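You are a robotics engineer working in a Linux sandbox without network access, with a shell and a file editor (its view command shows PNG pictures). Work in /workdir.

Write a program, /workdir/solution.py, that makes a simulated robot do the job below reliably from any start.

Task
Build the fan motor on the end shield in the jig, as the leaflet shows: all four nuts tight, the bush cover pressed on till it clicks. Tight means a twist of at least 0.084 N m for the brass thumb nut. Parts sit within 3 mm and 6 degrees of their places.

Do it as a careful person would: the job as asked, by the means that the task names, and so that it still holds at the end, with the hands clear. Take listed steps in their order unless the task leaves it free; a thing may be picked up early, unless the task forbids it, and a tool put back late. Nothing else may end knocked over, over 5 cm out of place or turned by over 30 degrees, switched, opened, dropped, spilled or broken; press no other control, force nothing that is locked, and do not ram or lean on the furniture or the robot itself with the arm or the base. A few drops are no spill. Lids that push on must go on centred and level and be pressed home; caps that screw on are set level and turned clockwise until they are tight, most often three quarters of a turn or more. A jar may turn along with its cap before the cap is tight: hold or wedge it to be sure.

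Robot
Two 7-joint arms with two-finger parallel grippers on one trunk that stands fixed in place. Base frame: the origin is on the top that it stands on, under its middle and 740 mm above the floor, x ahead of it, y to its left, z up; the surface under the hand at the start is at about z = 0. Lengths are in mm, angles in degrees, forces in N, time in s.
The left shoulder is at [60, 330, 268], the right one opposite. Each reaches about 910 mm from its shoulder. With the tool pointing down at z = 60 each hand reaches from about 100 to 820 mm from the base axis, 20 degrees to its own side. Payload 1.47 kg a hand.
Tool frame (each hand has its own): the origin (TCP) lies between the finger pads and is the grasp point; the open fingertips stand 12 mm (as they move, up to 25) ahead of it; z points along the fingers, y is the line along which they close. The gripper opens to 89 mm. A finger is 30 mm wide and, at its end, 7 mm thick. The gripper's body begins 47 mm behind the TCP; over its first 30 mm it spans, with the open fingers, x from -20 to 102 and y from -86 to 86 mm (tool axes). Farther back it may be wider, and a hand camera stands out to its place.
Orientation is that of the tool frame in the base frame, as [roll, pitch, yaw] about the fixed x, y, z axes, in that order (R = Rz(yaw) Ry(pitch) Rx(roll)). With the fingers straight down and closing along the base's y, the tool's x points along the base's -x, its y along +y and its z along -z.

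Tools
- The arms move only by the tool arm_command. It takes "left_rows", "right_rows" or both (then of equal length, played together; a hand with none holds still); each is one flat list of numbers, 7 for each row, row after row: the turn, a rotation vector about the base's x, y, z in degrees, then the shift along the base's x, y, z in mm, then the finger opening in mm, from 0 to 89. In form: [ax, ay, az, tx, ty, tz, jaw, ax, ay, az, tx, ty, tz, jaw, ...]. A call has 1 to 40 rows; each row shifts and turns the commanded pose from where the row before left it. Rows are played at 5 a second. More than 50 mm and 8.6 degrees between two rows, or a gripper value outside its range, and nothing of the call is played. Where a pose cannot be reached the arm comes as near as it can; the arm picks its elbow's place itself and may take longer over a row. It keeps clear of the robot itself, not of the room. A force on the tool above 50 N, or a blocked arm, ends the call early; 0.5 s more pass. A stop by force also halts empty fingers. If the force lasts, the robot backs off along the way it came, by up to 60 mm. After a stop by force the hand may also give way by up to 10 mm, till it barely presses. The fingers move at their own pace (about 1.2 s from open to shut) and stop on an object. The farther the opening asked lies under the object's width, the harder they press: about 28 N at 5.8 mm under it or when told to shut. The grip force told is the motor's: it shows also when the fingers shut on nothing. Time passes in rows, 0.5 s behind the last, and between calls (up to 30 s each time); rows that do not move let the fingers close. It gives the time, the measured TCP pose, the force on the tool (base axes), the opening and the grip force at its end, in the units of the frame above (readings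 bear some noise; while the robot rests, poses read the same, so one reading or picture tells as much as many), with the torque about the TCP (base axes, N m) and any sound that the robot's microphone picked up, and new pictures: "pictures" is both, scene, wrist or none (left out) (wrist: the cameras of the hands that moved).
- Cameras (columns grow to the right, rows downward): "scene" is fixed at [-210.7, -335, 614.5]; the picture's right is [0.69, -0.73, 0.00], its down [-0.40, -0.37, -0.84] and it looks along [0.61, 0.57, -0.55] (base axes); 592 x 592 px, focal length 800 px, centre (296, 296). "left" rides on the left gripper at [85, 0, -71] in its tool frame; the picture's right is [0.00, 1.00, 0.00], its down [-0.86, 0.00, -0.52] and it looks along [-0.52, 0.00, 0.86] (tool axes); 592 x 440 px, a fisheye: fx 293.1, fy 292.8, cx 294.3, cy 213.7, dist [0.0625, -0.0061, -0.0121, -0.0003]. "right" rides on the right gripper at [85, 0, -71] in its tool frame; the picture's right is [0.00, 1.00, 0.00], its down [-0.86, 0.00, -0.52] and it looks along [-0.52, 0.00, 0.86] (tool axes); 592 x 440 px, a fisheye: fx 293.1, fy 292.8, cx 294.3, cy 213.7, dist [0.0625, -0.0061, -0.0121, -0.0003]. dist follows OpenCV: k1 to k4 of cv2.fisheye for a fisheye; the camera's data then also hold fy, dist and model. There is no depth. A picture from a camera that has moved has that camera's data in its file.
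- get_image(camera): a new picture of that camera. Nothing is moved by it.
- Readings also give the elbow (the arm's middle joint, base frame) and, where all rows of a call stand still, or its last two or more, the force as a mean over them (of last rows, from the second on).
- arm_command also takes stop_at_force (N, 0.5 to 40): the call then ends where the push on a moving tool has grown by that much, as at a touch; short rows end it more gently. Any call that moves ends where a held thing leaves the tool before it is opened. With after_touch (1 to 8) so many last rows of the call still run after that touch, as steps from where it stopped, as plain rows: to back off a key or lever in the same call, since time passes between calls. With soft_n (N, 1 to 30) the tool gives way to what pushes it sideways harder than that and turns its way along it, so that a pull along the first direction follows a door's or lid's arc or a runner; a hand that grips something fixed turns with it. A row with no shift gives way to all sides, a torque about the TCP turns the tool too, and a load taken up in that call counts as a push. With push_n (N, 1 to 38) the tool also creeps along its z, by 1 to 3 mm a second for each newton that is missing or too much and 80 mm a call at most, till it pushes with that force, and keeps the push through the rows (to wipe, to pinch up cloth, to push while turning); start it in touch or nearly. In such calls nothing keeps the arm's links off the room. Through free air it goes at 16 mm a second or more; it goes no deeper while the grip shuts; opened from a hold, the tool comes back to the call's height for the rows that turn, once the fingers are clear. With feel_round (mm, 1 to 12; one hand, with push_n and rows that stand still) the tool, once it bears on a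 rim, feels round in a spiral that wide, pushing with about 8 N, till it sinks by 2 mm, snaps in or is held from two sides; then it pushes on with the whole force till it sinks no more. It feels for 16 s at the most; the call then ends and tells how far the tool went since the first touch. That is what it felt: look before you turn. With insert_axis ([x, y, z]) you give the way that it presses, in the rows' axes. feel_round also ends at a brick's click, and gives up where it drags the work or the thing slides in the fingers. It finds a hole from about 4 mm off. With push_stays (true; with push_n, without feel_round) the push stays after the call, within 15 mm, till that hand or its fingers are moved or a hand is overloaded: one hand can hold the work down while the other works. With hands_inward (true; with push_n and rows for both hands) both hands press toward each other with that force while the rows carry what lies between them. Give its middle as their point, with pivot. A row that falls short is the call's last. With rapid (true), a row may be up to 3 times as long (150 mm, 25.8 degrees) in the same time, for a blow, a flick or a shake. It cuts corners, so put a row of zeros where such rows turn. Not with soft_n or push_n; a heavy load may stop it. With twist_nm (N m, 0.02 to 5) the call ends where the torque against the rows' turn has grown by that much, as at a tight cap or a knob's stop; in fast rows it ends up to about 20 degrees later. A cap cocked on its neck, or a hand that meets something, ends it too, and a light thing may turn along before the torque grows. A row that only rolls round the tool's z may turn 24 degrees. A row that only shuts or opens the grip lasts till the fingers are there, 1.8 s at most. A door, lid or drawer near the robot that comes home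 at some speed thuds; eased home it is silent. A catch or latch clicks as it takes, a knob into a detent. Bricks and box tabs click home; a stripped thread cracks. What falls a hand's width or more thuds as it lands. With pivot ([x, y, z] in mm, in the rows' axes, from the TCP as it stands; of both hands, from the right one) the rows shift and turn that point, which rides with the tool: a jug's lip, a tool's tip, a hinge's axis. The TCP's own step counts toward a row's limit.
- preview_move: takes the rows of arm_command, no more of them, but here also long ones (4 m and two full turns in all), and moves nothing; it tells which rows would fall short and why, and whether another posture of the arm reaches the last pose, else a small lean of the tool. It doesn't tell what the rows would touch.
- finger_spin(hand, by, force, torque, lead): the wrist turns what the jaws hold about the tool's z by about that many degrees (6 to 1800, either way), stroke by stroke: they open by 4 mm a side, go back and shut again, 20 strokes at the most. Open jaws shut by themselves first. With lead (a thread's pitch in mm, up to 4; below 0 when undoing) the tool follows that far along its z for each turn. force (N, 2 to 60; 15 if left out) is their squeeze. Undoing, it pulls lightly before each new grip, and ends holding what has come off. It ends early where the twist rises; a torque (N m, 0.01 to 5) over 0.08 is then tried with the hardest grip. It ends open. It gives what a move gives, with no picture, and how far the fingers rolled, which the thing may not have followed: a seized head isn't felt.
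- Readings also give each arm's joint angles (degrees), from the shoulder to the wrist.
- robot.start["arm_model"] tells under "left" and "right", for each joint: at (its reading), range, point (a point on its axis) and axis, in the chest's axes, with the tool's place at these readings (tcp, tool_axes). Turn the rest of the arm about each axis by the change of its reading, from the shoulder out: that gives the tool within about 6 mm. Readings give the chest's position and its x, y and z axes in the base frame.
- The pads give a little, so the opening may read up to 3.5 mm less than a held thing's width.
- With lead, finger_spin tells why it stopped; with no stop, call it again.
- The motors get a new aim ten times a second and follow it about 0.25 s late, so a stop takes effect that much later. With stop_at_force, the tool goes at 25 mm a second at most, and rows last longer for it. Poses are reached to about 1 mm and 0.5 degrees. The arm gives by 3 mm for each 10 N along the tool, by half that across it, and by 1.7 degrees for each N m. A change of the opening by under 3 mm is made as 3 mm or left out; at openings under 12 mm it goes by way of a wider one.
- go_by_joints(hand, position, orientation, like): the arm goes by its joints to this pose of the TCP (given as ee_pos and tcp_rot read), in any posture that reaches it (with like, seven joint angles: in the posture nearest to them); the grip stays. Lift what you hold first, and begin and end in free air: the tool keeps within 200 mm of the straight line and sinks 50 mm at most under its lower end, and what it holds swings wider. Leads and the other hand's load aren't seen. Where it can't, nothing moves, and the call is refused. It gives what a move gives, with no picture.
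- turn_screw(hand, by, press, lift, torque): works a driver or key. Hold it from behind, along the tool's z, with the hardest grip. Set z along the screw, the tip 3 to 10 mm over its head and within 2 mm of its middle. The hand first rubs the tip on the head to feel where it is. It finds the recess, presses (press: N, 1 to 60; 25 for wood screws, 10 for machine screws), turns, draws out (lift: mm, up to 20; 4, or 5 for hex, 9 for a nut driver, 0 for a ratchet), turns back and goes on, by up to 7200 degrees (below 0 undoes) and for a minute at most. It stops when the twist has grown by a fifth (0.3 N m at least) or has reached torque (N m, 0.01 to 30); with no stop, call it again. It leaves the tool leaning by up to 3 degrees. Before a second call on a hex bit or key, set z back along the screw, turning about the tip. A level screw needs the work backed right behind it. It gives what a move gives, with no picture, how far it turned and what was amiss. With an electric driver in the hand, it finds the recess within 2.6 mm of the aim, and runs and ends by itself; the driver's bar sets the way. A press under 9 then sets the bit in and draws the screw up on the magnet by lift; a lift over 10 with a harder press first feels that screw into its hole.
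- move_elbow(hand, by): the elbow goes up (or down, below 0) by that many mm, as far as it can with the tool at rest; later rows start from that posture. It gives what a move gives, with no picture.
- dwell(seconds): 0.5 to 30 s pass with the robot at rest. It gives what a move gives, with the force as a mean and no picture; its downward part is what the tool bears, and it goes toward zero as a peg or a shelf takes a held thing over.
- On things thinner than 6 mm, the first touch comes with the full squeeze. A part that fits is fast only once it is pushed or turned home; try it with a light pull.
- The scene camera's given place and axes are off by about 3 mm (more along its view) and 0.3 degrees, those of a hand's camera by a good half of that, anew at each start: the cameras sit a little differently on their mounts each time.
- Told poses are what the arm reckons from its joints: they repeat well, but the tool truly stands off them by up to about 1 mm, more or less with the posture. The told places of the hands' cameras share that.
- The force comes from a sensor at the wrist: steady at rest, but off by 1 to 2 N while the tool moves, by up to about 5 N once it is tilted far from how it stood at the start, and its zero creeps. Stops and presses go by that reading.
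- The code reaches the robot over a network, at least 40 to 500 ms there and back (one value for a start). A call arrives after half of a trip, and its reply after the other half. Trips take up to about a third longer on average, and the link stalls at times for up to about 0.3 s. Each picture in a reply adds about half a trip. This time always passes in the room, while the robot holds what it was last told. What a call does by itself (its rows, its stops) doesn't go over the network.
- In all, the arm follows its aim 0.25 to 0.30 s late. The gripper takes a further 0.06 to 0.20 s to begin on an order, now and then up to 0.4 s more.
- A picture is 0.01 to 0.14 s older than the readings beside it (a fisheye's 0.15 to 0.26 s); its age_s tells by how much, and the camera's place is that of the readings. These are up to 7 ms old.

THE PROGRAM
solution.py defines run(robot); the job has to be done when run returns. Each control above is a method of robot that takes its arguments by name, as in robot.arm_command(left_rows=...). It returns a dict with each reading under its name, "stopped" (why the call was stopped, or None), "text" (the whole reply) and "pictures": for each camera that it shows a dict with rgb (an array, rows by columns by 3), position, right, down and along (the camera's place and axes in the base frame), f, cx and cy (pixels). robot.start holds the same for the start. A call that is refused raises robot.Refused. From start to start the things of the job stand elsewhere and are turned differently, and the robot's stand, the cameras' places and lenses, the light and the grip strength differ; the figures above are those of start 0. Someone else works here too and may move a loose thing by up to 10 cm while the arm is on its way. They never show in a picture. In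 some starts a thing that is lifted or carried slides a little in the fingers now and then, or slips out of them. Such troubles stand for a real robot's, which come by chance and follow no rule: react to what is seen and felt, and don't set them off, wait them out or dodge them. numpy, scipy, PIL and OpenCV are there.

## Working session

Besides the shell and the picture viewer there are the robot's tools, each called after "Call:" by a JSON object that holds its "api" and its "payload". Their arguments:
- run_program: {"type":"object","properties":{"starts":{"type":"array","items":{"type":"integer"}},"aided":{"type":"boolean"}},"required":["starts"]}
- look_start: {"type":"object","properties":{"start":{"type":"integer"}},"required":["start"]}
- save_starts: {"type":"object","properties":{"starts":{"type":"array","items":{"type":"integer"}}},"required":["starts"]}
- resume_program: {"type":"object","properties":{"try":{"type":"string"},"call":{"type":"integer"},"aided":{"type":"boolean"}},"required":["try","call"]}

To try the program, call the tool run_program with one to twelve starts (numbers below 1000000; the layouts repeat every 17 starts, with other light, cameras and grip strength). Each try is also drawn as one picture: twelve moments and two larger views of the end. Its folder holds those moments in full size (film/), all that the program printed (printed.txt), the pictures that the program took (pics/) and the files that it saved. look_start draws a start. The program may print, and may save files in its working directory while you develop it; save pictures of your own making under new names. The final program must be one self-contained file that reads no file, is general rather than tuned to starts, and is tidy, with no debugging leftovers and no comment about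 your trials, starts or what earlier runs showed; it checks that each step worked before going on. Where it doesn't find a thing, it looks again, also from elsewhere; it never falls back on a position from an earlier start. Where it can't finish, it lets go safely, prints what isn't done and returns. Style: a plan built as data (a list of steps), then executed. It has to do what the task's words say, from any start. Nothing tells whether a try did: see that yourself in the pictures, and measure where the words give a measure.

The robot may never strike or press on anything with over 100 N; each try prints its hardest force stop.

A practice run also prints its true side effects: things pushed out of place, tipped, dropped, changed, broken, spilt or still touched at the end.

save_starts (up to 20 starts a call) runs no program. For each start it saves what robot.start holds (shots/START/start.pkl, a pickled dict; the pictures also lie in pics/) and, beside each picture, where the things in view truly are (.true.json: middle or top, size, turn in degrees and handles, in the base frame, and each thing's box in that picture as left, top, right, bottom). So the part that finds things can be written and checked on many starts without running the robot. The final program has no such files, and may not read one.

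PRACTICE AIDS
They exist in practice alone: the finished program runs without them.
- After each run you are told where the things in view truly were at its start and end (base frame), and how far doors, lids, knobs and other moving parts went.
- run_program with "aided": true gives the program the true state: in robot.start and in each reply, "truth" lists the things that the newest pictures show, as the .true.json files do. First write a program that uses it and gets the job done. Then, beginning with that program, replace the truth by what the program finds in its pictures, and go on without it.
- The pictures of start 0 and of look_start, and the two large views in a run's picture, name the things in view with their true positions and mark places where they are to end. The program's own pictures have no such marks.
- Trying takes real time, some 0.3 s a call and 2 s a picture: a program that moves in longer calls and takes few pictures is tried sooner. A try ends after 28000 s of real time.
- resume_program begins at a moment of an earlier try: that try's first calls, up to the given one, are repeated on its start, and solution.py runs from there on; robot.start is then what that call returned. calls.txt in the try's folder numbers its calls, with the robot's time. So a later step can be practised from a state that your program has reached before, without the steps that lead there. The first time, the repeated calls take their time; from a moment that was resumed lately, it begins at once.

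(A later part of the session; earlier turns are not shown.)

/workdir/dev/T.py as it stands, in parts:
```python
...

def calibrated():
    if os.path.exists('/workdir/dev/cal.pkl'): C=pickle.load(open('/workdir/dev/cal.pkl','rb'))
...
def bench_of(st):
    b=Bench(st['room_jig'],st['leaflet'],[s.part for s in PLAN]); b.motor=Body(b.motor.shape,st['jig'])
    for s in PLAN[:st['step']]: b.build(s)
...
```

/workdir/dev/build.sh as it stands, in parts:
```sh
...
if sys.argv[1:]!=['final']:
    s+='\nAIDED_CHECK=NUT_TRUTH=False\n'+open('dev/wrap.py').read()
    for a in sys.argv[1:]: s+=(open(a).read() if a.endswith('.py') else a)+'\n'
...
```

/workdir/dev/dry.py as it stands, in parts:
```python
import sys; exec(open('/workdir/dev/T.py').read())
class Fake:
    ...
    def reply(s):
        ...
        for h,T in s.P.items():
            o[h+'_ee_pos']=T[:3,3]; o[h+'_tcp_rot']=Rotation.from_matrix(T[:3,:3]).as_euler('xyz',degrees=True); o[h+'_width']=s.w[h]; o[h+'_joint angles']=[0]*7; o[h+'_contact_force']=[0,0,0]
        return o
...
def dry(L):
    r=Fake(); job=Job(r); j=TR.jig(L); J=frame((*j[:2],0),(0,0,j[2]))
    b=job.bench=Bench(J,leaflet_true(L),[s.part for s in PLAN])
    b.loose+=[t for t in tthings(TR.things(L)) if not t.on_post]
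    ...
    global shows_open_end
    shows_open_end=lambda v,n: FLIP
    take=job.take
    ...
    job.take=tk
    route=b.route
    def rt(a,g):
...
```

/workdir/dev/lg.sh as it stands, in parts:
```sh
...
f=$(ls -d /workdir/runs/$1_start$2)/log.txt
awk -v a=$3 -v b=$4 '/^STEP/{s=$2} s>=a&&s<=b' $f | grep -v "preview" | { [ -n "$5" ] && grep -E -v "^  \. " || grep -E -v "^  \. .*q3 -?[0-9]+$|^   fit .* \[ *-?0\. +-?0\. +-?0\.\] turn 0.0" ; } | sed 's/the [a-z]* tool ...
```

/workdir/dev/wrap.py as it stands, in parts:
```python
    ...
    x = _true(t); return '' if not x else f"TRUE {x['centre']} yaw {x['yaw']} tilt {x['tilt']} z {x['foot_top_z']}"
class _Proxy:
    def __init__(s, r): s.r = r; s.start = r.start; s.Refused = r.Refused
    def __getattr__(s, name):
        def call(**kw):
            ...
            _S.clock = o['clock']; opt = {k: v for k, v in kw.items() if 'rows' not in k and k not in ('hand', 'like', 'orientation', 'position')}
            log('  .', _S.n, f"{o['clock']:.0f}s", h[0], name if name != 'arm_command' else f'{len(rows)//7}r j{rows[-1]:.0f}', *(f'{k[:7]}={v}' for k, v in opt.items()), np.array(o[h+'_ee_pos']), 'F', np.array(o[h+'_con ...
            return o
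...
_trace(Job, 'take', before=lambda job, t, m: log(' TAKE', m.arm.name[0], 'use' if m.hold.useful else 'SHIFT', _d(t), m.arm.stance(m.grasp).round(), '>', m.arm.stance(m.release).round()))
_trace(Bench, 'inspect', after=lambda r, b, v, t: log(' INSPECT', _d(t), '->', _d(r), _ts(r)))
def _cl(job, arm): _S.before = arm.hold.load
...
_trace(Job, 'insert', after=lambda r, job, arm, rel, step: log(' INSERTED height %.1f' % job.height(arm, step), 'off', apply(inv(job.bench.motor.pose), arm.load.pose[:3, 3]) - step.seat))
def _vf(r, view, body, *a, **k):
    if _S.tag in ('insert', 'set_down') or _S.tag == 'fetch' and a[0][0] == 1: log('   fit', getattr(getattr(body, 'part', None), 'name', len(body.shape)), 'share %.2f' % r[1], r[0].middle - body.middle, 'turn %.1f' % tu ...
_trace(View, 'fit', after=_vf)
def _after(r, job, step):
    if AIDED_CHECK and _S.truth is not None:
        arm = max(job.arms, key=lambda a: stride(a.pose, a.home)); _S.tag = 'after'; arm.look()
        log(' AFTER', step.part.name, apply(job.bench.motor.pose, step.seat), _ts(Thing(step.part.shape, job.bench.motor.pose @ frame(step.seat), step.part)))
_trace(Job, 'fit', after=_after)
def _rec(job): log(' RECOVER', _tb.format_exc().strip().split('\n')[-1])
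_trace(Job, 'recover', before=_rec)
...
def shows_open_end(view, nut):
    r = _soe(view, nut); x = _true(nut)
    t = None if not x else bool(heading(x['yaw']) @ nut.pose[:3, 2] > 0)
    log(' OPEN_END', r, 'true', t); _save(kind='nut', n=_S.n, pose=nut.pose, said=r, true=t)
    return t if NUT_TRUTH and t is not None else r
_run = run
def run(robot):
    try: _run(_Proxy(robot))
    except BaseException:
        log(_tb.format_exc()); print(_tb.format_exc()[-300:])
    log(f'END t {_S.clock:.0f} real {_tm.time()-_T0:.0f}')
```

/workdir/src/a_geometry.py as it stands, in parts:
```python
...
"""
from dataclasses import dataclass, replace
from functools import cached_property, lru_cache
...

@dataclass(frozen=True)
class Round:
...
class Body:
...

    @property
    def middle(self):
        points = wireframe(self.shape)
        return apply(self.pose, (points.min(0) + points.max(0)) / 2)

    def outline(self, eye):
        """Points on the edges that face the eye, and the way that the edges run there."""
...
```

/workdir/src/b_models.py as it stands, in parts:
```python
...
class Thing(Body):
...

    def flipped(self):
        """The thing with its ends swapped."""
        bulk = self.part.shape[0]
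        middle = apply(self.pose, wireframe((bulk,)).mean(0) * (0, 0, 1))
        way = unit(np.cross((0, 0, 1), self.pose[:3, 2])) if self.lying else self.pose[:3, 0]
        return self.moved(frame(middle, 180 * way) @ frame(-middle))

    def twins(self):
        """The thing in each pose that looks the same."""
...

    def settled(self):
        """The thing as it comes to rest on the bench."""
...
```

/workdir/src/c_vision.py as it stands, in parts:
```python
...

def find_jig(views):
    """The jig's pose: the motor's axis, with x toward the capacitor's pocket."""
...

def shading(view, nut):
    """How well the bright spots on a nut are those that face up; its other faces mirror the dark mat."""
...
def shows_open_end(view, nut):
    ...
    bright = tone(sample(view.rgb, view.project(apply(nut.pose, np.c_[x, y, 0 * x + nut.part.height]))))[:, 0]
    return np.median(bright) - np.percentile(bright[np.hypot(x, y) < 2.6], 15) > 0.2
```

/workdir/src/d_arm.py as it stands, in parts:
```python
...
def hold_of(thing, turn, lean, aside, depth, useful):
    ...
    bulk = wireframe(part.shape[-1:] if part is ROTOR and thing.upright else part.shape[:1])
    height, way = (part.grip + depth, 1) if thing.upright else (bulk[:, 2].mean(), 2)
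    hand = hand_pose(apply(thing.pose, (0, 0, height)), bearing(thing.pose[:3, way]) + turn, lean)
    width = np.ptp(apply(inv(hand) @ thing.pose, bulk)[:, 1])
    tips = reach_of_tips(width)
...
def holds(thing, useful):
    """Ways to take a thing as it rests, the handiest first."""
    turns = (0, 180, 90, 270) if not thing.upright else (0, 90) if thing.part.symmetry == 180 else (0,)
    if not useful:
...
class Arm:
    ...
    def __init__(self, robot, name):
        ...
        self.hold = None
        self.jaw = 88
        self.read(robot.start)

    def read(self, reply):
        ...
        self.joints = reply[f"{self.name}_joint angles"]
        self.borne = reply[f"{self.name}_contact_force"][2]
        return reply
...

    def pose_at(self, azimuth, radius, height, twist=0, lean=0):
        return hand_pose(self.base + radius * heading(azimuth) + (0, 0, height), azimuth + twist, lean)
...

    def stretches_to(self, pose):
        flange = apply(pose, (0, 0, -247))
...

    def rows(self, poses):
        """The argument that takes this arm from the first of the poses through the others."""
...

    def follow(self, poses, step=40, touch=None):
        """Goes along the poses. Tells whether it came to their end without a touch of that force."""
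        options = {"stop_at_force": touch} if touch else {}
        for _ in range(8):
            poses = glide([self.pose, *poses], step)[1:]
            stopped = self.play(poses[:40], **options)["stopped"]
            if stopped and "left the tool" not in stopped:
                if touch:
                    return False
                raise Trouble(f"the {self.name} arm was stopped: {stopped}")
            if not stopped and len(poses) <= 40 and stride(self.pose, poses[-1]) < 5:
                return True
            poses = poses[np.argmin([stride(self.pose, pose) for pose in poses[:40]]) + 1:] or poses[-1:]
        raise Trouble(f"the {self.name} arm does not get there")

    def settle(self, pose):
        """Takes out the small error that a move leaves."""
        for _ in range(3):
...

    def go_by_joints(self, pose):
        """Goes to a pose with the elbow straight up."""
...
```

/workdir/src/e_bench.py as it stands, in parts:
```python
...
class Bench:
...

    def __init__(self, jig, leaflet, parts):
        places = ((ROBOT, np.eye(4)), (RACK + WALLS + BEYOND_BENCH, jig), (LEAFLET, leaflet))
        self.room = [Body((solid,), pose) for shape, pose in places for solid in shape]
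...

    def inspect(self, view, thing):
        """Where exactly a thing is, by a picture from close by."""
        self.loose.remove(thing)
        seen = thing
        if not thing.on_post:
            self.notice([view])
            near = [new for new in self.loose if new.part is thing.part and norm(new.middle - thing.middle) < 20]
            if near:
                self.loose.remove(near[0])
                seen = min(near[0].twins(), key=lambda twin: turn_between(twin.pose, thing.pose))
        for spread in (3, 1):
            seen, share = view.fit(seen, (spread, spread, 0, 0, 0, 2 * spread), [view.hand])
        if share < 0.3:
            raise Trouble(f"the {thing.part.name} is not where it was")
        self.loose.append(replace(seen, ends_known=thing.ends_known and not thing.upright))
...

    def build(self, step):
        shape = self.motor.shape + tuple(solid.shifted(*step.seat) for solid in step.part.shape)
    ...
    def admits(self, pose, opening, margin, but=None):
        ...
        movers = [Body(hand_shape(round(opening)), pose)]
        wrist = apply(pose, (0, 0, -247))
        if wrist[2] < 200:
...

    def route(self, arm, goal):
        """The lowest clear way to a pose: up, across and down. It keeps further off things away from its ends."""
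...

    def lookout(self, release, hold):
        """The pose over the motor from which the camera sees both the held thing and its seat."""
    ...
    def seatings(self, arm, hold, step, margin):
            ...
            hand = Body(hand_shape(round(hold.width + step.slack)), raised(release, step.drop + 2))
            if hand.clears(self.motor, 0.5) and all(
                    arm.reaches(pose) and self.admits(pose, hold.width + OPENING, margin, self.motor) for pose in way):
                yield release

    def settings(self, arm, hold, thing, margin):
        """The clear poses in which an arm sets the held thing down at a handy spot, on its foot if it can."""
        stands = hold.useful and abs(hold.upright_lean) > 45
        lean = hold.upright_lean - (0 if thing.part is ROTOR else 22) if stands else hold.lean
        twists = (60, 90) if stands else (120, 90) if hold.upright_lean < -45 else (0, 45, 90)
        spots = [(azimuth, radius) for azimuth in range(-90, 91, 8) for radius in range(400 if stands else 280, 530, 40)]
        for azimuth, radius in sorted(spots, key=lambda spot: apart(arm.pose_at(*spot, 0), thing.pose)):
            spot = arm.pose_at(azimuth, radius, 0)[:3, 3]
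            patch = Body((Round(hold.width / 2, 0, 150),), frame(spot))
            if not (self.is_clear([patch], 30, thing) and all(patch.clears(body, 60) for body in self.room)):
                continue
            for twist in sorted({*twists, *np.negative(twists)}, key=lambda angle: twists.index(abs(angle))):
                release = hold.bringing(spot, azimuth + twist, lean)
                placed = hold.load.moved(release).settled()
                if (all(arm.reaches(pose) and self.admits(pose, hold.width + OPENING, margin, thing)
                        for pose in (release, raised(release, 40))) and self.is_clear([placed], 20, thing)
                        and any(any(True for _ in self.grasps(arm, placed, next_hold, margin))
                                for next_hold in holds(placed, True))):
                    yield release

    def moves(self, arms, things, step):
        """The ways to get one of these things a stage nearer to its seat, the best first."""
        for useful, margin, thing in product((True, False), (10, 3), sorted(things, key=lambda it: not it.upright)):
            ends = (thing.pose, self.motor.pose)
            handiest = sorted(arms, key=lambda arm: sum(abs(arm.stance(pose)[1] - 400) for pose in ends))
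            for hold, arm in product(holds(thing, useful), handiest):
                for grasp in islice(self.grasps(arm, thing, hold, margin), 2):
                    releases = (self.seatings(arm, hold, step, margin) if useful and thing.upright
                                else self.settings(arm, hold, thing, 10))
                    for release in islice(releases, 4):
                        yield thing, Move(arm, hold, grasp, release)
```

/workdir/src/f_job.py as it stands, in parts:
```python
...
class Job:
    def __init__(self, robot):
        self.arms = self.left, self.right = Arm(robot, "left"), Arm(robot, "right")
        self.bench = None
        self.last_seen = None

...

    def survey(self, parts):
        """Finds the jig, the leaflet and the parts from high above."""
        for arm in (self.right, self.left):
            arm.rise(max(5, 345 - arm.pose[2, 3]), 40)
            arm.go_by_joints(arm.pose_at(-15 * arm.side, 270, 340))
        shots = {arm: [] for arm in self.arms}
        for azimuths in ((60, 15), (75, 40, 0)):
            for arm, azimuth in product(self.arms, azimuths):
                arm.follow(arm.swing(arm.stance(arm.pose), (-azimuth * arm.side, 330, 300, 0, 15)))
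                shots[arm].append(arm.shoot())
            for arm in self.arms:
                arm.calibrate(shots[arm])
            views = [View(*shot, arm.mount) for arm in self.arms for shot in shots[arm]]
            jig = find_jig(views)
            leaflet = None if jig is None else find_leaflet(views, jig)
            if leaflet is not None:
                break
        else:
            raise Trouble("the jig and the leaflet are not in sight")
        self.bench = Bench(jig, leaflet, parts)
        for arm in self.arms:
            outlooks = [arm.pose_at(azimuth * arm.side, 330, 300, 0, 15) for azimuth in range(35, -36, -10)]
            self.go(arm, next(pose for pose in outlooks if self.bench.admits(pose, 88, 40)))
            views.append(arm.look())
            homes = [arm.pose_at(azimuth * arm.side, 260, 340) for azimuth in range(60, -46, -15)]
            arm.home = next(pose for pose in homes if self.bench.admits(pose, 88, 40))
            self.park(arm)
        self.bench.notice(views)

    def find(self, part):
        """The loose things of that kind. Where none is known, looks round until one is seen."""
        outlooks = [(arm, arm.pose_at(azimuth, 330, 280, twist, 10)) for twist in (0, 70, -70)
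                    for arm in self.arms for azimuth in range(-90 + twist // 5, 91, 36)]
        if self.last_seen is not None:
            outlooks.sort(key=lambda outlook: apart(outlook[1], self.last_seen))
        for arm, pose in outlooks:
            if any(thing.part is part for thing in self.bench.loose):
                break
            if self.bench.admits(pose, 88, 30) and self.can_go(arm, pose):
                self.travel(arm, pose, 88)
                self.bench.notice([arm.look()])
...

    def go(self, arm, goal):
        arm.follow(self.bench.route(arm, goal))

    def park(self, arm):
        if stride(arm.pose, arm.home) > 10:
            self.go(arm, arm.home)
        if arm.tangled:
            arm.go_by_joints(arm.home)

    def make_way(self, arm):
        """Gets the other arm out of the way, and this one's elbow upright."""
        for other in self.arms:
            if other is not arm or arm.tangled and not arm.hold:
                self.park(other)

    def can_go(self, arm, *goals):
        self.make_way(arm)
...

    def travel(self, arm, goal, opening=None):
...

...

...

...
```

```bash
cd /workdir; for s in 6 0 15; do dev/lg.sh 014 $s 1 1 | head -14 | cut -c1-170; echo; done; dev/lg.sh 014 6 2 7 | cut -c1-170 | grep -v "stop_at=5\|INSPECT\|TAKE"
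```

```text
STEP 1 bush call 48 t 118 real 135
 INSPECT bush@[244.9 179.6   6.4] up yaw-0 -> bush@[245.1 179.4   6.4] up yaw-0 TRUE [246.0, 181.0, 7.0] yaw 135.0 tilt 0 z [0.0, 13.0]
 TAKE r use bush@[245.1 179.4   6.4] up yaw-0 [ 70. 542.  31.   5.  -0.] > [ 71. 418.  55.  19.   0.]
   fit bush share 0.43 [-0.1  0.5 -0.2] turn 0.0
 LOAD shift [ 0.5 -0.1  0.2] lean -0.0 bush@[197.5  47.8 119.1] ax[-0.0, -0.01, 1.0] yaw-0 TRUE [197.0, 49.0, 119.0] yaw 150.0 tilt 0 z [113.0, 126.0]
   fit 17 share 0.74 [ 1.1 -3.4 -0.4] turn 0.0
  . 72 157s r 8r j0 stop_at=4 [199.3  61.8  58.8] F [0.5 0.3 0.6] w 16.1 28.0 q3 26 TOUCH
  . 73 175s r 3r j0 push_n=8 feel_ro=2.5 [199.   63.3  54.4] F [ 0.2 -5.8  7.3] w 16.1 28.3 q3 27 : [-0.5, 1.2, -4.3]
  . 74 176s r 2r j0 stop_at=4 [198.9  63.5  54.4] F [ 0.6 -2.6  1.6] w 16.1 27.7 q3 27 TOUCH
 INSERTED height 0.0 off [ 0.1  2.  -0.4]
 RECOVER the bush does not go home
   fit bush share 0.41 [-1.4 -0.7  0.3] turn 0.1
 LOAD shift [-1.3 -0.9 -0.3] lean -0.2 bush@[209.8 -48.4  36.6] up yaw-28 TRUE [211.0, -47.0, 38.0] yaw 122.0 tilt 2 z [31.0, 45.0]
  . 83 191s r 12r j0 stop_at=2 [211.2 -46.7  34.6] F [ 0.  -0.2 -1. ] w 16.1 27.4 q3 28 TOUCH



STEP 2 felt ring call 213 t 346 real 396
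   fit felt ring share 0.56 [-0.6  0.2 -1.1] turn 0.7
 LOAD shift [-0.2  0.6  1.1] lean -0.7 felt ring@[199.8  87.4 116.8] ax[-0.01, 0.01, 1.0] yaw180 TRUE [200.0, 88.0, 116.0] yaw 149.0 tilt 5 z [112.0, 121.0]
   fit 18 share 0.39 [ 0.1 -0.1  0.2] turn 0.0
 INSERTED height -3.5 off [-0.2 -0.1 -3.7]
 AFTER felt ring [200.   62.8  28.5] TRUE [200.0, 64.0, 23.0] yaw 149.0 tilt 0 z [20.0, 26.0]
STEP 3 stator call 245 t 392 real 432
   fit stator share 0.57 [-1.3  0.1 -0.9] turn 1.3
 LOAD shift [-1.3 -0.1  0.9] lean -1.3 stator@[160.5  63.5 133.8] ax[-0.02, -0.0, 1.0] yaw-90 TRUE [161.0, 64.0, 135.0] yaw -90.0 tilt 0 z [114.0, 155.0]
   fit 19 share 0.39 [1.1 0.4 0.2] turn 0.0
 INSERTED height -2.9 off [ 0.2 -0.5 -2.9]
 AFTER stator [201.1  63.2  31.7] TRUE [200.0, 63.0, 41.0] yaw -92.0 tilt 0 z [20.0, 61.0]
STEP 4 rotor call 272 t 440 real 469
   fit rotor share 0.72 [-0.2  0.   0.9] turn 0.8
 LOAD shift [ 0.   0.2 -0.9] lean -0.8 rotor@[201.5  77.3 164.5] ax[-0.01, 0.02, 1.0] yaw180 TRUE [201.0, 78.0, 164.0] yaw -23.0 tilt 0 z [114.0, 213.0]
   fit 25 share 0.44 [-0.9 -0.9 -0.3] turn 0.0
 INSERTED height -2.5 off [ 0.  -0.2 -2.8]
 AFTER rotor [200.3  62.3  25.9] TRUE [200.0, 63.0, 72.0] yaw -24.0 tilt 0 z [22.0, 121.0]
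STEP 5 spacer call 303 t 500 real 515
   fit spacer share 0.44 [-0.4 -0.7 -0.2] turn 0.2
 LOAD shift [-0.7 -0.4  0.2] lean -0.2 spacer@[199.4  44.9 149.8] up yaw-1 TRUE [200.0, 46.0, 150.0] yaw -56.0 tilt 0 z [144.0, 156.0]
   fit 27 share 0.44 [-1.1 -0.4 -1.1] turn 0.3
   fit 1 share 0.58 [0.2 2.  0. ] turn 0.0
 INSERTED height 2.4 off [-0.2  0.4  2.2]
 AFTER spacer [199.2  61.9  63.3] TRUE [201.0, 63.0, 66.0] yaw -51.0 tilt 0 z [60.0, 72.0]
STEP 6 washer call 334 t 564 real 568
   fit washer share 0.44 [-0.1  0.7 -0.4] turn 0.8
 LOAD shift [-0.7  0.1  0.4] lean -0.8 washer@[198.3  83.6 144.3] ax[0.0, 0.02, 1.0] yaw-180 TRUE [198.0, 84.0, 145.0] yaw -165.0 tilt 0 z [143.0, 146.0]
   fit 28 share 0.38 [1.  0.8 0.8] turn 0.3
   fit 1 share 0.64 [ 0.1 -2.7  0. ] turn 0.0
  . 361 601s l 38r j0 stop_at=4 [199.8  60.  144.9] F [-0.8  0.1  1.1] w 20.5 27.6 q3 21 TOUCH
  . 362 621s l 3r j0 push_n=8 feel_ro=2.5 [200.1  60.7  95.3] F [-1.4 -0.8  8.2] w 20.5 27.6 q3 23 : [-0.5, 1.0, -0.5]
 INSERTED height -3.1 off [-0.  -1.7 -5.2]
 AFTER washer [200.2  62.7  76.1] TRUE [201.0, 62.0, 74.0] yaw -166.0 tilt 0 z [72.0, 75.0]
STEP 7 front shield call 366 t 628 real 697
   fit front shield share 0.72 [ 0.   0.3 -0.3] turn 0.3
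 LOAD shift [-0.3 -0.   0.3] lean -0.3 front shield@[200.6 103.  156.9] ax[0.01, -0.0, 1.0] yaw180 TRUE [200.0, 104.0, 158.0] yaw 180.0 tilt 0 z [145.0, 170.0]
   fit 29 share 0.43 [-0.1  0.1  0.1] turn 0.0
   fit 1 share 0.46 [ 0.3 -3.1  0. ] turn 0.0
 INSERTED height -2.8 off [-0.8 -0.3 -2.9]
 AFTER front shield [200.1  62.8  63.2] TRUE [200.0, 63.0, 71.0] yaw 180.0 tilt 0 z [59.0, 84.0]
```

```bash
cd /workdir; python3 - <<'E'
def sub(f,a,b):
    s=open(f).read(); assert s.count(a)==1,(f,a,s.count(a)); open(f,'w').write(s.replace(a,b))
def cut(f,a,b,new):
    s=open(f).read(); i=s.index(a); j=s.index(b,i) if b else len(s); open(f,'w').write(s[:i]+new+s[j:])
B,C,D,E,F=('src/'+n+'.py' for n in 'b_models c_vision d_arm e_bench f_job'.split())
cut(B,'    def flipped','    def twins','''    def flipped(self):
        """The thing with its ends swapped."""
        middle = apply(self.pose, wireframe(self.shape[:1]).mean(0) * (0, 0, 1))
        return self.moved(frame(middle, (0, 0, 180) if self.lying else 180 * self.pose[:3, 0]) @ frame(-middle))

''')
sub(C,'def shading(view, nut):','''def examine(view, thing, expected):
    """Tries each way in which a thing may rest about there on a close picture, and favours the expected one.
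    Returns the thing as it is seen, and how well."""
    def refined(guess, favour):
        for spread in (3, 1):
            guess, share = view.fit(guess, (spread, spread, 0, 0, 0, 2 * spread), [view.hand])
        return guess, favour * share * (shading(view, guess) if thing.part is NUT and share else 1)

    pixel = view.project(thing.middle)
    others = [thing, *(way.moved(frame(view.locate(pixel, way.middle[2]) - way.middle))
                       for ways in thing.part.resting() for way in ways)]
    tries = [refined(expected, 1.1), *(refined(other, 1) for other in others if not expected.on_post)]
    return max(tries, key=itemgetter(1))


def shading(view, nut):''')

# ---- arm
sub(D,'''    height, way = (part.grip + depth, 1) if thing.upright else (bulk[:, 2].mean(), 2)
    hand = hand_pose(apply(thing.pose, (0, 0, height)), bearing(thing.pose[:3, way]) + turn, lean)
''','''    height = part.grip + depth if thing.upright else bulk[:, 2].mean()
    way = thing.pose[:3, 2 if thing.lying else 1]
    hand = hand_pose(apply(thing.pose, (0, 0, height)), bearing(way) + turn, lean)
''')
sub(D,'turns = (0, 180, 90, 270) if not thing.upright else','turns = (0, 180, 90, 270) if thing.lying else')
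sub(D,'''        self.jaw = 88
        self.read''','''        self.jaw = 88
        self.barred = []        # poses that the arm has turned out not to reach
        self.read''')
sub(D,'''        self.borne = reply''','''        self.elbow = reply[f"{self.name}_elbow"]
        self.borne = reply''')
cut(D,'    @property\n    def tangled','    def pose_at','''    @property
    def elbow_aside(self):
        """How far the elbow stands out of the upright plane through the shoulder and the wrist."""
        return abs(np.cross(unit((apply(self.pose, WRIST_POINT) - self.base) * (1, 1, 0)), self.elbow - self.base)[2])

''')
cut(D,'    def stretches_to','    def rows','''    def stretches_to(self, pose, margin=0):
        to_shoulder = apply(inv(pose), self.base + (0, 0, 268)) - WRIST_POINT
        span = np.hypot(norm(to_shoulder[:2]) - 76, to_shoulder[2])
        return apply(pose, WRIST_POINT)[2] > 85 and 104 + 3 * margin < span < 635

    def reaches(self, pose, margin):
        azimuth, _, _, twist, _ = self.stance(pose)
        behind_post = pose[0, 3] < 50 and pose[1, 3] * self.side < 0
        return (abs(azimuth) < 170 and abs(twist) <= 145 - 2 * margin and not behind_post
                and self.stretches_to(pose, margin) and all(stride(pose, other) > 12 for other in self.barred))

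''')
cut(D,'    def follow','    def settle','''    def follow(self, poses, step=40, touch=None):
        """Goes along the poses. Tells whether it came to their end without a touch of that force."""
        options = {"stop_at_force": touch} if touch else {}
        for _ in range(5):
            poses = glide([self.pose, *poses], step)[1:]
            stopped = self.play(poses[:40], **options)["stopped"]
            if stopped and "left the tool" not in stopped:
                if touch:
                    return False
                raise Trouble(f"the {self.name} arm was stopped: {stopped}")
            if not stopped and len(poses) <= 40 and stride(self.pose, poses[-1]) < 5:
                return True
            poses = poses[np.argmin([stride(self.pose, pose) for pose in poses[:40]]):]
        self.barred.append(poses[-1])
        raise Trouble(f"the {self.name} arm does not get there")

''')
sub(D,'''    def go_by_joints(''','''    def raise_elbow(self):
        self.read(self.robot.move_elbow(hand=self.name, by=200))

    def go_by_joints(''')
cut(D,'    def calibrate',None,'''    def calibrate(self, shots, jig):
        """Finds how the camera sits on its mount: what that is off by shifts the jig another way in each shot."""
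        views = [View(*shot, self.mount) for shot in shots]
        seen = [view.fit(jig, (3, 3, 2, 0, 0, 1), [view.hand])[0].pose[:3, 3] for view in views]
        effects = [np.c_[view.tool[:3, :3], np.eye(3, 2)] for view in views]
        error = np.linalg.lstsq(np.vstack(effects), np.concatenate(seen), rcond=None)[0][:3]
        self.mount = frame(-error) @ self.mount
''')
sub(B,'STUDS = ','WRIST_POINT = (0, 0, -247)\nSTUDS = ')

# ---- bench
sub(E,'''    def __init__(self, jig, leaflet, parts):
''','''    def __init__(self, arms, jig, leaflet, parts):
        self.arms = arms
''')
cut(E,'    def inspect','    def build','''    def inspect(self, view, thing):
        """Where exactly a thing is, by a picture from close by; None if it is not there."""
        self.loose.remove(thing)
        self.notice([view])
        near = [new for new in self.loose if new.part is thing.part and norm(new.middle - thing.middle) < 20]
        seen, score = examine(view, near[0] if near else thing, thing)
        if score < 0.3:
            return None
        seen = max(seen.twins(), key=lambda twin: twin.pose[:3, 2] @ thing.pose[:3, 2] - turn_between(twin.pose, seen.pose) / 1e3)
        seen = replace(seen, ends_known=thing.ends_known and seen.pose[:3, 2] @ thing.pose[:3, 2] > 0.8)
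        self.loose = [other for other in self.loose if other not in near[:1]] + [seen]
        return seen

''')
sub(E,'wrist = apply(pose, (0, 0, -247))','wrist = apply(pose, WRIST_POINT)')
cut(E,'    def route','    def lookout','''    def routes(self, arm, goal):
        """Clear ways to a pose, up, across and down, the lowest first. They keep further off things away from
        their ends."""
        start, end = arm.stance(arm.pose), arm.stance(goal)

        def passable(pose):
            margin = min(12, 1.5 + 0.2 * min(apart(pose, other) + 2 * turn_between(pose, other)
                                             for other in (arm.pose, goal)))
            loads = [arm.hold.load.moved(pose)] if arm.hold else []
            return (arm.stretches_to(pose) and self.admits(pose, arm.width, margin) and self.is_clear(loads, margin)
                    and all(load.bounds[0][2] > margin for load in loads))

        def routes_by(detour):
            for height in range(max(60, int(min(start[2], end[2]))), 370, 25):
                tops = [np.r_[stance[:2], max(stance[2], height), stance[3:]] for stance in (start, end)]
                middle = [np.r_[azimuth, detour or radius, z, twist, min(lean, 0) if detour is None else 0]
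                          for azimuth, radius, z, twist, lean in tops]
                poses = glide([arm.pose, *arm.swing(start, tops[0], *middle, tops[1], end)], 15)[1:]
                if all(passable(pose) for pose in poses if stride(pose, arm.pose) > 20):
                    yield poses

        for detour in (None, 0, 250, 400):
            yield from islice(routes_by(detour), 0, 5, 4)

    def grasps(self, arm, thing, hold, margin):
        """The clear poses in which an arm gets this hold of a thing, the least twisted first."""
        poses = [twin.pose @ inv(hold.load.pose) for twin in thing.twins()]
        for grasp in sorted(poses, key=lambda pose: abs(arm.stance(pose)[3])):
            way = glide([grasp, above(grasp, hold), raised(above(grasp, hold), 75)], 20)
            if arm.reaches(above(grasp, hold), margin) and all(
                    arm.reaches(pose, margin) and self.admits(pose, hold.width + OPENING, margin, thing) for pose in way):
                yield grasp

''')
cut(E,'            if hand.clears(self.motor',None,'''            if hand.clears(self.motor, 0.5) and all(
                    arm.reaches(pose, margin) and self.admits(pose, hold.width + OPENING, margin, self.motor)
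                    for pose in way):
                yield release

    def is_handy(self, thing, step):
        """Whether an arm can take a thing a stage further from there."""
        return any(next(self.grasps(arm, thing, hold, 10), None) is not None
                   and (not thing.upright or next(self.seatings(arm, hold, step, 3), None) is not None)
                   for arm in self.arms for hold in holds(thing, True))

    def settings(self, arm, hold, thing, step):
        """The clear poses in which an arm sets the held thing down at a handy spot, tipped up if the hold allows."""
        tips = hold.useful and not thing.upright
        lean = hold.lean if not tips else hold.upright_lean if thing.part is ROTOR else 68
        twists = (60, -60, 90, -90) if tips else (0, 45, -45, 90, -90, 120, -120)
        spots = product(range(-90, 91, 8), range(400 if tips else 280, 530, 40))
        for azimuth, radius in sorted(spots, key=lambda spot: apart(arm.pose_at(*spot, 0), thing.pose)):
            spot = arm.pose_at(azimuth, radius, 0)[:3, 3]
            patch = Body((Round(hold.width / 2, 0, 150),), frame(spot))
            if not (self.is_clear([patch], 30, thing) and all(patch.clears(body, 60) for body in self.room)):
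                continue
            for twist in twists:
                release = hold.bringing(spot, azimuth + twist, lean)
                placed = hold.load.moved(release).settled()
                if (all(arm.reaches(pose, 10) and self.admits(pose, hold.width + OPENING, 10, thing)
                        for pose in (release, raised(release, 30)))
                        and self.is_clear([placed], 20, thing) and self.is_handy(placed, step)):
                    yield release

    def moves(self, arms, things, step):
        """The ways to get one of these things a stage nearer to its seat, the best first."""
        for useful, margin, thing in product((True, False), (10, 3), sorted(things, key=lambda it: not it.upright)):
            ends = (thing.pose, self.motor.pose)
            handiest = sorted(arms, key=lambda arm: sum(abs(arm.stance(pose)[1] - 400) for pose in ends))
            for hold, arm in product(holds(thing, useful), handiest):
                for grasp in islice(self.grasps(arm, thing, hold, margin), 2):
                    releases = (self.seatings(arm, hold, step, margin) if useful and thing.upright
                                else self.settings(arm, hold, thing, step))
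                    for release in islice(releases, 4):
                        yield thing, Move(arm, hold, grasp, release)
                        if not arm.reaches(grasp, margin):
                            break
''')

# ---- job
cut(F,'    def survey','    def find','''    def survey(self, parts):
        """Finds the jig, the leaflet and the parts."""
        shots = {arm: [] for arm in self.arms}
        self.bench = Bench(self.arms, *self.find_furniture(shots), parts)
        for arm in self.arms:
            arm.home = self.clear_pose(arm, [(azimuth * arm.side, 260, 340) for azimuth in range(60, -46, -15)], 40)
            self.park(arm)
        for arm in self.arms:
            stances = [(azimuth * arm.side, 330, 300, 0, 15) for azimuth in range(35, -36, -10)]
            self.travel(arm, self.clear_pose(arm, stances, 40))
            shots[arm].append(arm.shoot())
            azimuth, distance = arm.stance(self.bench.motor.pose)[:2]
            radii = sorted(range(280, 581, 20), key=lambda radius: abs(radius - distance))
            for twist in (-90, 0, 90):
                self.travel(arm, self.clear_pose(arm, [(azimuth, radius, 175, twist) for radius in radii], 15))
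                shots[arm].append(arm.shoot())
            arm.calibrate(shots[arm][-3:], self.bench.motor)
        views = [View(*shot, arm.mount) for arm in self.arms for shot in shots[arm]]
        self.bench.motor = views[-1].fit(self.bench.motor, (3, 3, 0, 0, 0, 1), [views[-1].hand])[0]
        self.bench.notice(views)

    def find_furniture(self, shots):
        """The poses of the jig and the leaflet, as seen from high above."""
        for arm in (self.right, self.left):
            arm.rise(max(5, 345 - arm.pose[2, 3]), 40)
            arm.go_by_joints(arm.pose_at(-15 * arm.side, 270, 340))
        for azimuths in ((60, 15), (75, 40, 0)):
            for arm, azimuth in product(self.arms, azimuths):
                arm.follow(arm.swing(arm.stance(arm.pose), (-azimuth * arm.side, 330, 300, 0, 15)))
                shots[arm].append(arm.shoot())
            views = [View(*shot, arm.mount) for arm in self.arms for shot in shots[arm]]
            jig = find_jig(views)
            leaflet = None if jig is None else find_leaflet(views, jig)
            if leaflet is not None:
                return jig, leaflet
        raise Trouble("the jig and the leaflet are not in sight")

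    def clear_pose(self, arm, stances, margin):
        """The first of these stances at which the open hand has that much room."""
        for stance in stances:
            if self.bench.admits(arm.pose_at(*stance), 88, margin):
                return arm.pose_at(*stance)
        raise Trouble(f"the {arm.name} hand has no room")

''')
cut(F,'    def go(self','    def check_load','''    def go(self, arm, goal):
        if arm.elbow_aside > 80:
            arm.raise_elbow()
        route = next(filter(arm.previews, self.bench.routes(arm, goal)), None)
        if route is None:
            arm.barred.append(goal)
            raise Trouble(f"the {arm.name} arm has no clear way")
        arm.follow(route)

    def park(self, arm):
        if stride(arm.pose, arm.home) > 10:
            self.go(arm, arm.home)
        if abs(arm.joints[2]) > 25:
            arm.go_by_joints(arm.home)

    def make_way(self, arm):
        for other in self.arms:
            if other is not arm:
                self.park(other)

    def can_go(self, arm, *goals):
        """Asks the robot whether an arm gets through these poses; if not, the last one is barred."""
        self.make_way(arm)
        if arm.previews(arm.swing(*map(arm.stance, (arm.pose, *goals)))):
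            return True
        arm.barred.append(goals[-1])
        return False

    def travel(self, arm, goal, opening=None):
        self.make_way(arm)
        if opening and abs(opening - arm.jaw) > 1:
            arm.grip(opening)
        self.go(arm, goal)

    # ------------------------------------------------------------ taking and setting down

    def choose(self, arms, things, step):
        for thing, move in islice(self.bench.moves(arms, things, step), 100):
            way = (above(move.grasp, move.hold), move.grasp, raised(move.grasp, 60), raised(move.release, 60), move.release)
            if self.can_go(move.arm, *way[:2]) and self.can_go(move.arm, *way):
                return thing, move
        raise Trouble(f"the {step.part.name} is out of reach")

    def approach(self, step):
        """Goes over a part of the kind needed, until a picture from there shows exactly where it is."""
        thing = None
        for _ in range(6):
            if thing is None:
                thing, move = self.choose(self.arms, self.find(step.part), step)
            self.last_seen = thing.pose
            self.travel(move.arm, above(move.grasp, move.hold), move.hold.width + OPENING)
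            thing = self.bench.inspect(move.arm.look(), thing)
            if thing is not None:
                thing, move = self.choose([move.arm], [thing], step)
                if stride(move.arm.pose, above(move.grasp, move.hold)) < 60:
                    return thing, move
        raise Trouble(f"the {step.part.name} is not clearly seen")

    def fetch(self, step):
        """Gets a part upright into a hand that reaches its seat, shifting it or standing it up first if need be."""
        for _ in range(8):
            thing, move = self.approach(step)
            if not self.take(thing, move):
                continue
            if move.hold.useful and thing.upright:
                return move
            self.set_down(move.arm, move.release)
        raise Trouble(f"the {step.part.name} does not come to stand")

    def take(self, thing, move):
        """Picks a thing up. A nut that turns out to be the other way round is left for another grasp."""
        arm, hold = move.arm, move.hold
        clear = above(move.grasp, hold)
        self.travel(arm, clear, hold.width + OPENING)
        try:
            if not arm.follow([move.grasp], 4, touch=5):
                raise Trouble(f"the fingers met something at the {thing.part.name}")
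            arm.settle(move.grasp)
            if thing.part is NUT and hold.useful and not thing.ends_known:
                nut = replace(hold.load.moved(move.grasp), ends_known=True)
                if shows_open_end(arm.look(), nut):
                    self.bench.loose[self.bench.loose.index(thing)] = nut.flipped()
                    return False
            if thing.bounds[1][2] < 4:
                arm.follow([raised(move.grasp, -4)], 0.7, touch=2)
                arm.rise(0.8)
            arm.grip(hold.width - 1.3 if thing.part is FELT else 0)
            if not -4.5 < arm.width - hold.width < 2.5:
                arm.grip(hold.width + OPENING)
                raise Trouble(f"the fingers did not close on the {thing.part.name}")
            self.bench.loose.remove(thing)
            along, _, deep = (inv(arm.pose) @ move.grasp)[:3, 3]
            arm.hold = replace(hold, load=hold.load.moved(frame((along, 0, deep))))
            return True
        finally:
            arm.follow([clear], 8)

''')
cut(F,'    def check_load','    def set_down','''    def check_load(self, arm):
        """Looks whether the held thing has slid in the fingers, and returns the picture."""
        view = arm.look()
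        (seen, share), (slid, slid_share) = (view.fit(arm.load, spread, [view.hand], arm.pose) for spread in
                                             ((0.4, 0.3, 0.4, 0, 0, 0), (1.5, 0.3, 3, 0, 5, 0)))
        arm.hold = replace(arm.hold, load=(slid if slid_share > share + 0.15 else seen).moved(inv(arm.pose)))
        return view

''')
sub(F,'''arm.load.pose[2, 3] + GIVE * max(arm.borne, 0) - apply''','''arm.load.pose[2, 3] - apply''')
sub(F,'''view.fit(bench.motor, (1.5, 1.5, 0.7, 0, 0, 0.5), blockers)''','''view.fit(bench.motor, (1.2, 1.2, 0, 0, 0, 0.5), blockers)''')
sub(F,'arm.rest(3, push_n=8, feel_round=reach)','arm.rest(3, push_n=step.force, feel_round=reach)')
cut(F,'    def press_home','    # ------------------------------------------------------------ when something','''    def touch_top(self, arm, step, opening):
        """Lets the part go and sets the fingertips on its top. Returns the hand's height for when it is home."""
        arm.rise(GIVE * max(arm.borne, 0), 2)
        arm.let_go(step.slack)
        home = apply(self.bench.motor.pose, step.seat)[2] + step.part.height + reach_of_tips(opening)
        arm.rise(home + 9 - arm.pose[2, 3], 8)
        arm.grip(opening)
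        arm.follow([raised(arm.pose, -11)], 1, touch=4)
        return home

    def pat_down(self, arm, step):
        if arm.pose[2, 3] > self.touch_top(arm, step, 19) + 2.5:
            raise Trouble(f"the {step.part.name} does not lie flat")

    def press_home(self, arm, step):
        home = self.touch_top(arm, step, 12)
        for force in (25, 38):
            arm.rest(6, push_n=force)
            if arm.pose[2, 3] < home + 1.5:
                return
        raise Trouble(f"the {step.part.name} does not go home")

    def snap_on(self, arm, step):
        self.touch_top(arm, step, 16)
        for force in (15, 25, 32, 38, 38):
            if "snap" in str(arm.rest(6, push_n=force).get("heard")):
                return
        raise Trouble(f"the {step.part.name} does not click")

    def screw_tight(self, arm, step):
        arm.hold = None
        for _ in range(5):
            reply = arm.read(arm.robot.finger_spin(hand=arm.name, by=1800, lead=0.7, torque=0.12))
            arm.jaw = arm.width
            if "torque asked for" in (reply["stopped"] or ""):
                return
            if arm.width < 5:
                break
        raise Trouble(f"the {step.part.name} does not get tight")

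''')
cut(F,'    def recover','@dataclass','''    def recover(self, step):
        """Gets the hands clear, and sets down what they still hold."""
        for arm in self.arms:
            if stride(arm.pose, arm.home) > 10 and apart(arm.pose, self.bench.motor.pose) < 70:
                self.withdraw(arm)
            if arm.hold:
                arm.hold = replace(arm.hold, useful=False, lean=arm.stance(arm.pose)[4])
                for release in islice(self.bench.settings(arm, arm.hold, arm.load, step), 30):
                    if self.can_go(arm, raised(release, 60), release):
                        self.set_down(arm, release)
                        break

    def carry_out(self, step):
        """Fits a part, with fresh tries where something goes wrong."""
        for arm in self.arms:
            arm.barred = []
        for tries_left in reversed(range(8)):
            try:
                self.recover(step)
                return self.fit(step)
            except self.troubles as trouble:
                if not tries_left:
                    raise
                print(f"Trying again: {trouble}.")

    def leave(self, step):
        """Sets down what is still held, and parks the arms as far as they can be."""
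        for action, subject in ((self.recover, step), *((self.park, arm) for arm in self.arms)):
            with suppress(*self.troubles):
                action(subject)


''')
sub(F,'''        self.bench = None
''','''        self.troubles = (Trouble, robot.Refused)
        self.bench = None
''')
sub(F,'''    slack: float = 6 ''','''    force: float = 8        # with which it is pushed in
    slack: float = 6 ''')
sub(F,'Step(BUSH, (0, 0, 25), 29, Job.press_home)','Step(BUSH, (0, 0, 25), 29, Job.press_home, force=20)')
sub(F,'126.5, Job.press_home, on_shaft=True)','126.5, Job.press_home, on_shaft=True, force=20)')
sub(F,'''        if arm.pose[2, 3] > self.touch_top(arm, step, 19) + 2.5:
''','''        home = self.touch_top(arm, step, 19)
        if arm.pose[2, 3] > home + 2.5:
''')
cut(F,'def run(robot)',None,'''def run(robot):
    job, steps = Job(robot), list(PLAN)
    try:
        job.survey([step.part for step in steps])
        while steps:
            job.carry_out(steps[0])
            del steps[0]
    except job.troubles as trouble:
        print(f"Stopped: {trouble}. Not fitted: {', '.join(step.part.name for step in steps)}.")
    if all(arm.home is not None for arm in job.arms):
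        job.leave((steps or PLAN)[0])
''')
sub('src/a_geometry.py','from dataclasses','from contextlib import suppress\nfrom dataclasses')

# ---- dev
W='dev/wrap.py'
sub(W,"'q3 %.0f' % o[h+'_joint angles'][2]","'e%.0f/%.0f' % (o[h+'_joint angles'][2], _aside(o, h))")
sub(W,"class _Proxy:","""def _aside(o, h):
    b = np.array([60, 330 if h == 'left' else -330, 0]); w = o[h+'_ee_pos'] + Rotation.from_euler('xyz', o[h+'_tcp_rot'], degrees=True).apply((0, 0, -247))
    return np.cross(unit((w - b) * (1, 1, 0)), o[h+'_elbow'] - b)[2]
class _Proxy:""")
sub(W,"log(' INSPECT', _d(t), '->', _d(r), _ts(r))","log(' INSPECT', _d(t), '->', r and _d(r), 'score %.2f' % _S.score, _ts(r or t))")
cut(W,"def _vf(","_trace(View","""def _vf(r, view, body, *a, **k):
    if _S.tag in ('insert', 'set_down') or _S.tag == 'survey' and a[0][2] == 2: log('   fit', getattr(getattr(body, 'part', None), 'name', len(body.shape)), 'share %.2f' % r[1], r[0].middle - body.middle, 'turn %.1f' % turn_between(r[0].pose, body.pose))
_ex = examine
def examine(*a):
    r = _ex(*a); _S.score = r[1]; return r
_trace(Arm, 'calibrate', after=lambda r, arm, *a: log('CAL', arm.name, arm.mount[:3, 3] - CAMERA[:3, 3]))
""")
cut(W,"def _rec(","_soe =","""def _err(name):
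    f = getattr(Job, name)
    def g(*a):
        try: return f(*a)
        except BaseException as e: log(' TROUBLE', name, e); raise
    setattr(Job, name, g)
_err('fit'); _err('recover'); _err('survey')
""")
sub(W,"t = None if not x else bool(heading(x['yaw']) @ nut.pose[:3, 2] > 0)","t = None if not x else x['tilt'] > 90 if nut.upright else bool(heading(x['yaw']) @ nut.pose[:3, 2] > 0)")
sub('dev/T.py',"b=Bench(st['room_jig']","b=Bench((),st['room_jig']")
R='dev/dry.py'
sub(R,"Bench(J,","Bench(job.arms,J,")
sub(R,"o[h+'_contact_force']=[0,0,0]","o[h+'_contact_force']=[0,0,0]; o[h+'_elbow']=np.array([60,330 if h=='left' else -330,500])")
cut(R,"    route=b.route","    t0=time","")
sub(R,"shows_open_end=lambda v,n: FLIP","shows_open_end=lambda v,n: FLIP and n.lying")
s=open('dev/lg.sh').read().replace('q3 -?[0-9]+$','e-?[0-9]+/-?[0-9]+$'); open('dev/lg.sh','w').write(s)
E
export OMP_NUM_THREADS=1; (timeout 560 python3 dev/dry.py 0 1 2 3 4 5 6 7 > dev/o1.txt 2>&1 &  FLIP=1 timeout 560 python3 dev/dry.py 8 9 10 11 12 13 14 15 16 > dev/o2.txt 2>&1; wait); cat dev/o1.txt dev/o2.txt | cut -c1-420
```

```text
L0 homes 59 -29 | rotor l SHIFT [10, 146, 104, 0, -10]>[14, 283, 104, 0, -10] | cpu 4 rows 1312
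L1 homes 29 -59 | rotor l SHIFT [-58, 99, 104, 5, -20]>[-42, 287, 104, 0, -20] | cpu 5 rows 1483
L2 homes 45 -59 | rotor l use [-17, 292, 31, -72, -20]>[8, 512, 31, -62, 70] | front l SHIFT [-80, 337, 30, 42, -20]>[-72, 411, 30, 43, -20] | cpu 4 rows 1509
L3 homes 59 -45 | front l SHIFT [15, 187, 34, -40, -10]>[62, 283, 34, 0, -10] | cpu 4 rows 1336
L4 homes 59 14 | rotor l use [2, 373, 31, -137, -20]>[16, 392, 31, -62, 70] | cpu 5 rows 1357
L5 homes 59 14 | nut l SHIFT [-79, 306, 30, 109, -20]>[-74, 325, 30, 0, -20] | cpu 5 rows 1332
L6 homes 45 -59 | nut r SHIFT [3, 109, 31, -39, -40]>[6, 293, 31, 0, -40] | bush l SHIFT [-154, 114, 31, 35, -30]>[76, 280, 31, -88, -30] | cpu 5 rows 1509
L7 homes 59 -45 | cpu 3 rows 1361
L8 homes 59 14 | front r SHIFT [80, 609, 34, -68, -10]>[78, 523, 34, 0, -10] | nut r SHIFT [43, 490, 27, 68, 0]>[54, 432, 27, 0, 0] | cpu 6 rows 1593
L9 homes 45 -59 | rotor l SHIFT [-7, 319, 35, -30, 0]>[-29, 273, 35, -117, 0] | rotor l use [-32, 266, 31, -114, -20]>[8, 472, 31, -62, 70] | nut l SHIFT [-43, 546, 27, -114, 0]>[-49, 514, 27, -46, 0] | nut l SHIFT [-32, 416, 27, 43, 0]>[-41, 474, 27, -46, 0] | cpu 5 rows 2057
L10 homes 59 -59 | rotor l SHIFT [-39, 414, 35, 41, 0]>[-44, 458, 35, -43, 0] | rotor l use [-45, 463, 31, -42, -20]>[-52, 480, 31, 92, 70] | nut r SHIFT [89, 435, 27, -26, 0]>[79, 444, 27, -121, 0] | nut l SHIFT [-35, 364, 27, 45, 0]>[-33, 400, 27, -91, 0] | nut r SHIFT [41, 488, 27, -97, 0]>[46, 478, 27, 0, 0] | cpu 5 rows 1960
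L11 homes 59 14 | nut l SHIFT [-17, 399, 27, -105, 0]>[-10, 358, 27, 0, 0] | nut l SHIFT [-83, 428, 27, 25, 0]>[-83, 480, 27, 91, 0] | cpu 6 rows 1534
L12 homes 45 -59 | stato l SHIFT [25, 151, 34, 34, -20]>[38, 286, 34, 0, -20] | nut r SHIFT [34, 512, 27, 106, 0]>[38, 472, 27, 0, 0] | cpu 4 rows 1762
L13 homes 29 -59 | nut r SHIFT [87, 507, 27, -55, 0]>[85, 440, 27, 1, 0] | nut l SHIFT [-53, 268, 27, -57, 0]>[-42, 288, 27, 0, 0] | bush r SHIFT [85, 580, 31, -135, -30]>[85, 527, 31, -44, -30] | cpu 6 rows 1662
L14 homes 59 14 | nut r SHIFT [49, 369, 27, 88, 0]>[55, 354, 27, -46, 0] | nut l SHIFT [-87, 356, 31, 85, -40]>[-75, 365, 31, 1, -40] | nut l SHIFT [-75, 360, 27, 91, 0]>[-73, 400, 27, -91, 0] | cpu 6 rows 1615
L15 homes 59 -14 | stato l SHIFT [102, 173, 34, 64, -20]>[86, 286, 34, 0, -20] | nut l SHIFT [36, 191, 29, -55, -10]>[3, 320, 29, 93, -10] | cpu 6 rows 1622
L16 homes 59 -45 | nut r SHIFT [79, 399, 27, 85, 0]>[78, 400, 27, -90, 0] | cpu 5 rows 1780
```

```bash
cd /workdir; export OMP_NUM_THREADS=1; python3 - <<'E'
def sub(f,a,b):
    s=open(f).read(); assert s.count(a)==1,(f,a,s.count(a)); open(f,'w').write(s.replace(a,b))
sub('src/e_bench.py','''        self.notice([view])
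        near''','''        if not thing.on_post:
            self.notice([view])
        near''')
sub('src/f_job.py','''        arm.rise(max(self.bench.motor.bounds[1][2] + 20 - lowest, 5), 8)''','''        if lowest < self.bench.motor.bounds[1][2] + 15:
            arm.rise(self.bench.motor.bounds[1][2] + 20 - lowest, 8)''')
sub('src/c_vision.py','''    return np.median(bright) - np.percentile(bright[np.hypot(x, y) < 2.6], 15) > 0.2''','''    global DEPTH; DEPTH = np.median(bright) - np.percentile(bright[np.hypot(x, y) < 2.6], 15), np.percentile(bright[np.hypot(x, y) < 2.6], 90) - np.median(bright)
    return DEPTH[0] > 0.2''')
sub('src/c_vision.py','''top."""
    x, y''','''top."""
    nut, _ = view.fit(nut, (0.7, 0.7, 0, 0, 0, 2), [view.hand])
    x, y''')
sub('dev/wrap.py',"log(' OPEN_END', r, 'true', t)","log(' OPEN_END', r, 'true', t, 'depth %.2f %.2f' % DEPTH)")
E
cat > dev/t14.py <<'E'
exec(open('/workdir/dev/T.py').read())
for m in shots('/workdir/runs/014_start6'):
    if m['n'] not in (404,415,429,463,477,494,521,532,547,573,611,628,644,670,691,711): continue
    v=m['view']; x=min([x for x in m['truth'] if 'nut' in x['name']],key=lambda x:norm(x['centre']-v.tool[:3,3]))
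    t=Thing(NUT.shape,frame((*x['centre'][:2],0)),NUT); t0=time.time(); g,sc=examine(v,t,t); dt=time.time()-t0
    if g.lying and g.pose[:3,2]@(v.eye-g.middle)<0: g=g.flipped()
    print(m['n'],x['tilt'],'U' if g.upright else 'L','%.2f'%sc,shows_open_end(v,g),np.array(DEPTH),'%.1fs'%dt)
E
python3 dev/t14.py
```

```text
404 90 L 0.69 False [0.11 0.06] 0.4s
415 90 L 0.61 False [0.07 0.1 ] 0.4s
429 0 U 0.52 False [0.02 0.01] 0.3s
463 90 L 0.53 False [0.05 0.12] 0.3s
477 90 L 0.72 False [0.06 0.06] 0.3s
494 90 L 0.63 False [0.08 0.07] 0.3s
521 90 L 0.66 False [0.08 0.03] 0.3s
532 90 L 0.49 False [0.15 0.13] 0.3s
547 0 U 0.51 False [0.02 0.01] 0.3s
573 90 L 0.67 True [0.37 0.42] 0.3s
611 90 L 0.58 False [0.1  0.05] 0.3s
628 90 L 0.61 False [0.12 0.1 ] 0.3s
644 0 U 0.43 False [0.02 0.01] 0.3s
670 90 L 0.61 True [0.42 0.4 ] 0.3s
691 90 L 0.66 True [0.37 0.27] 0.3s
711 90 L 0.64 True [0.45 0.36] 0.3s
```

```bash
cd /workdir; dev/build.sh AIDED_CHECK=True
```

```text
1499 lines
```

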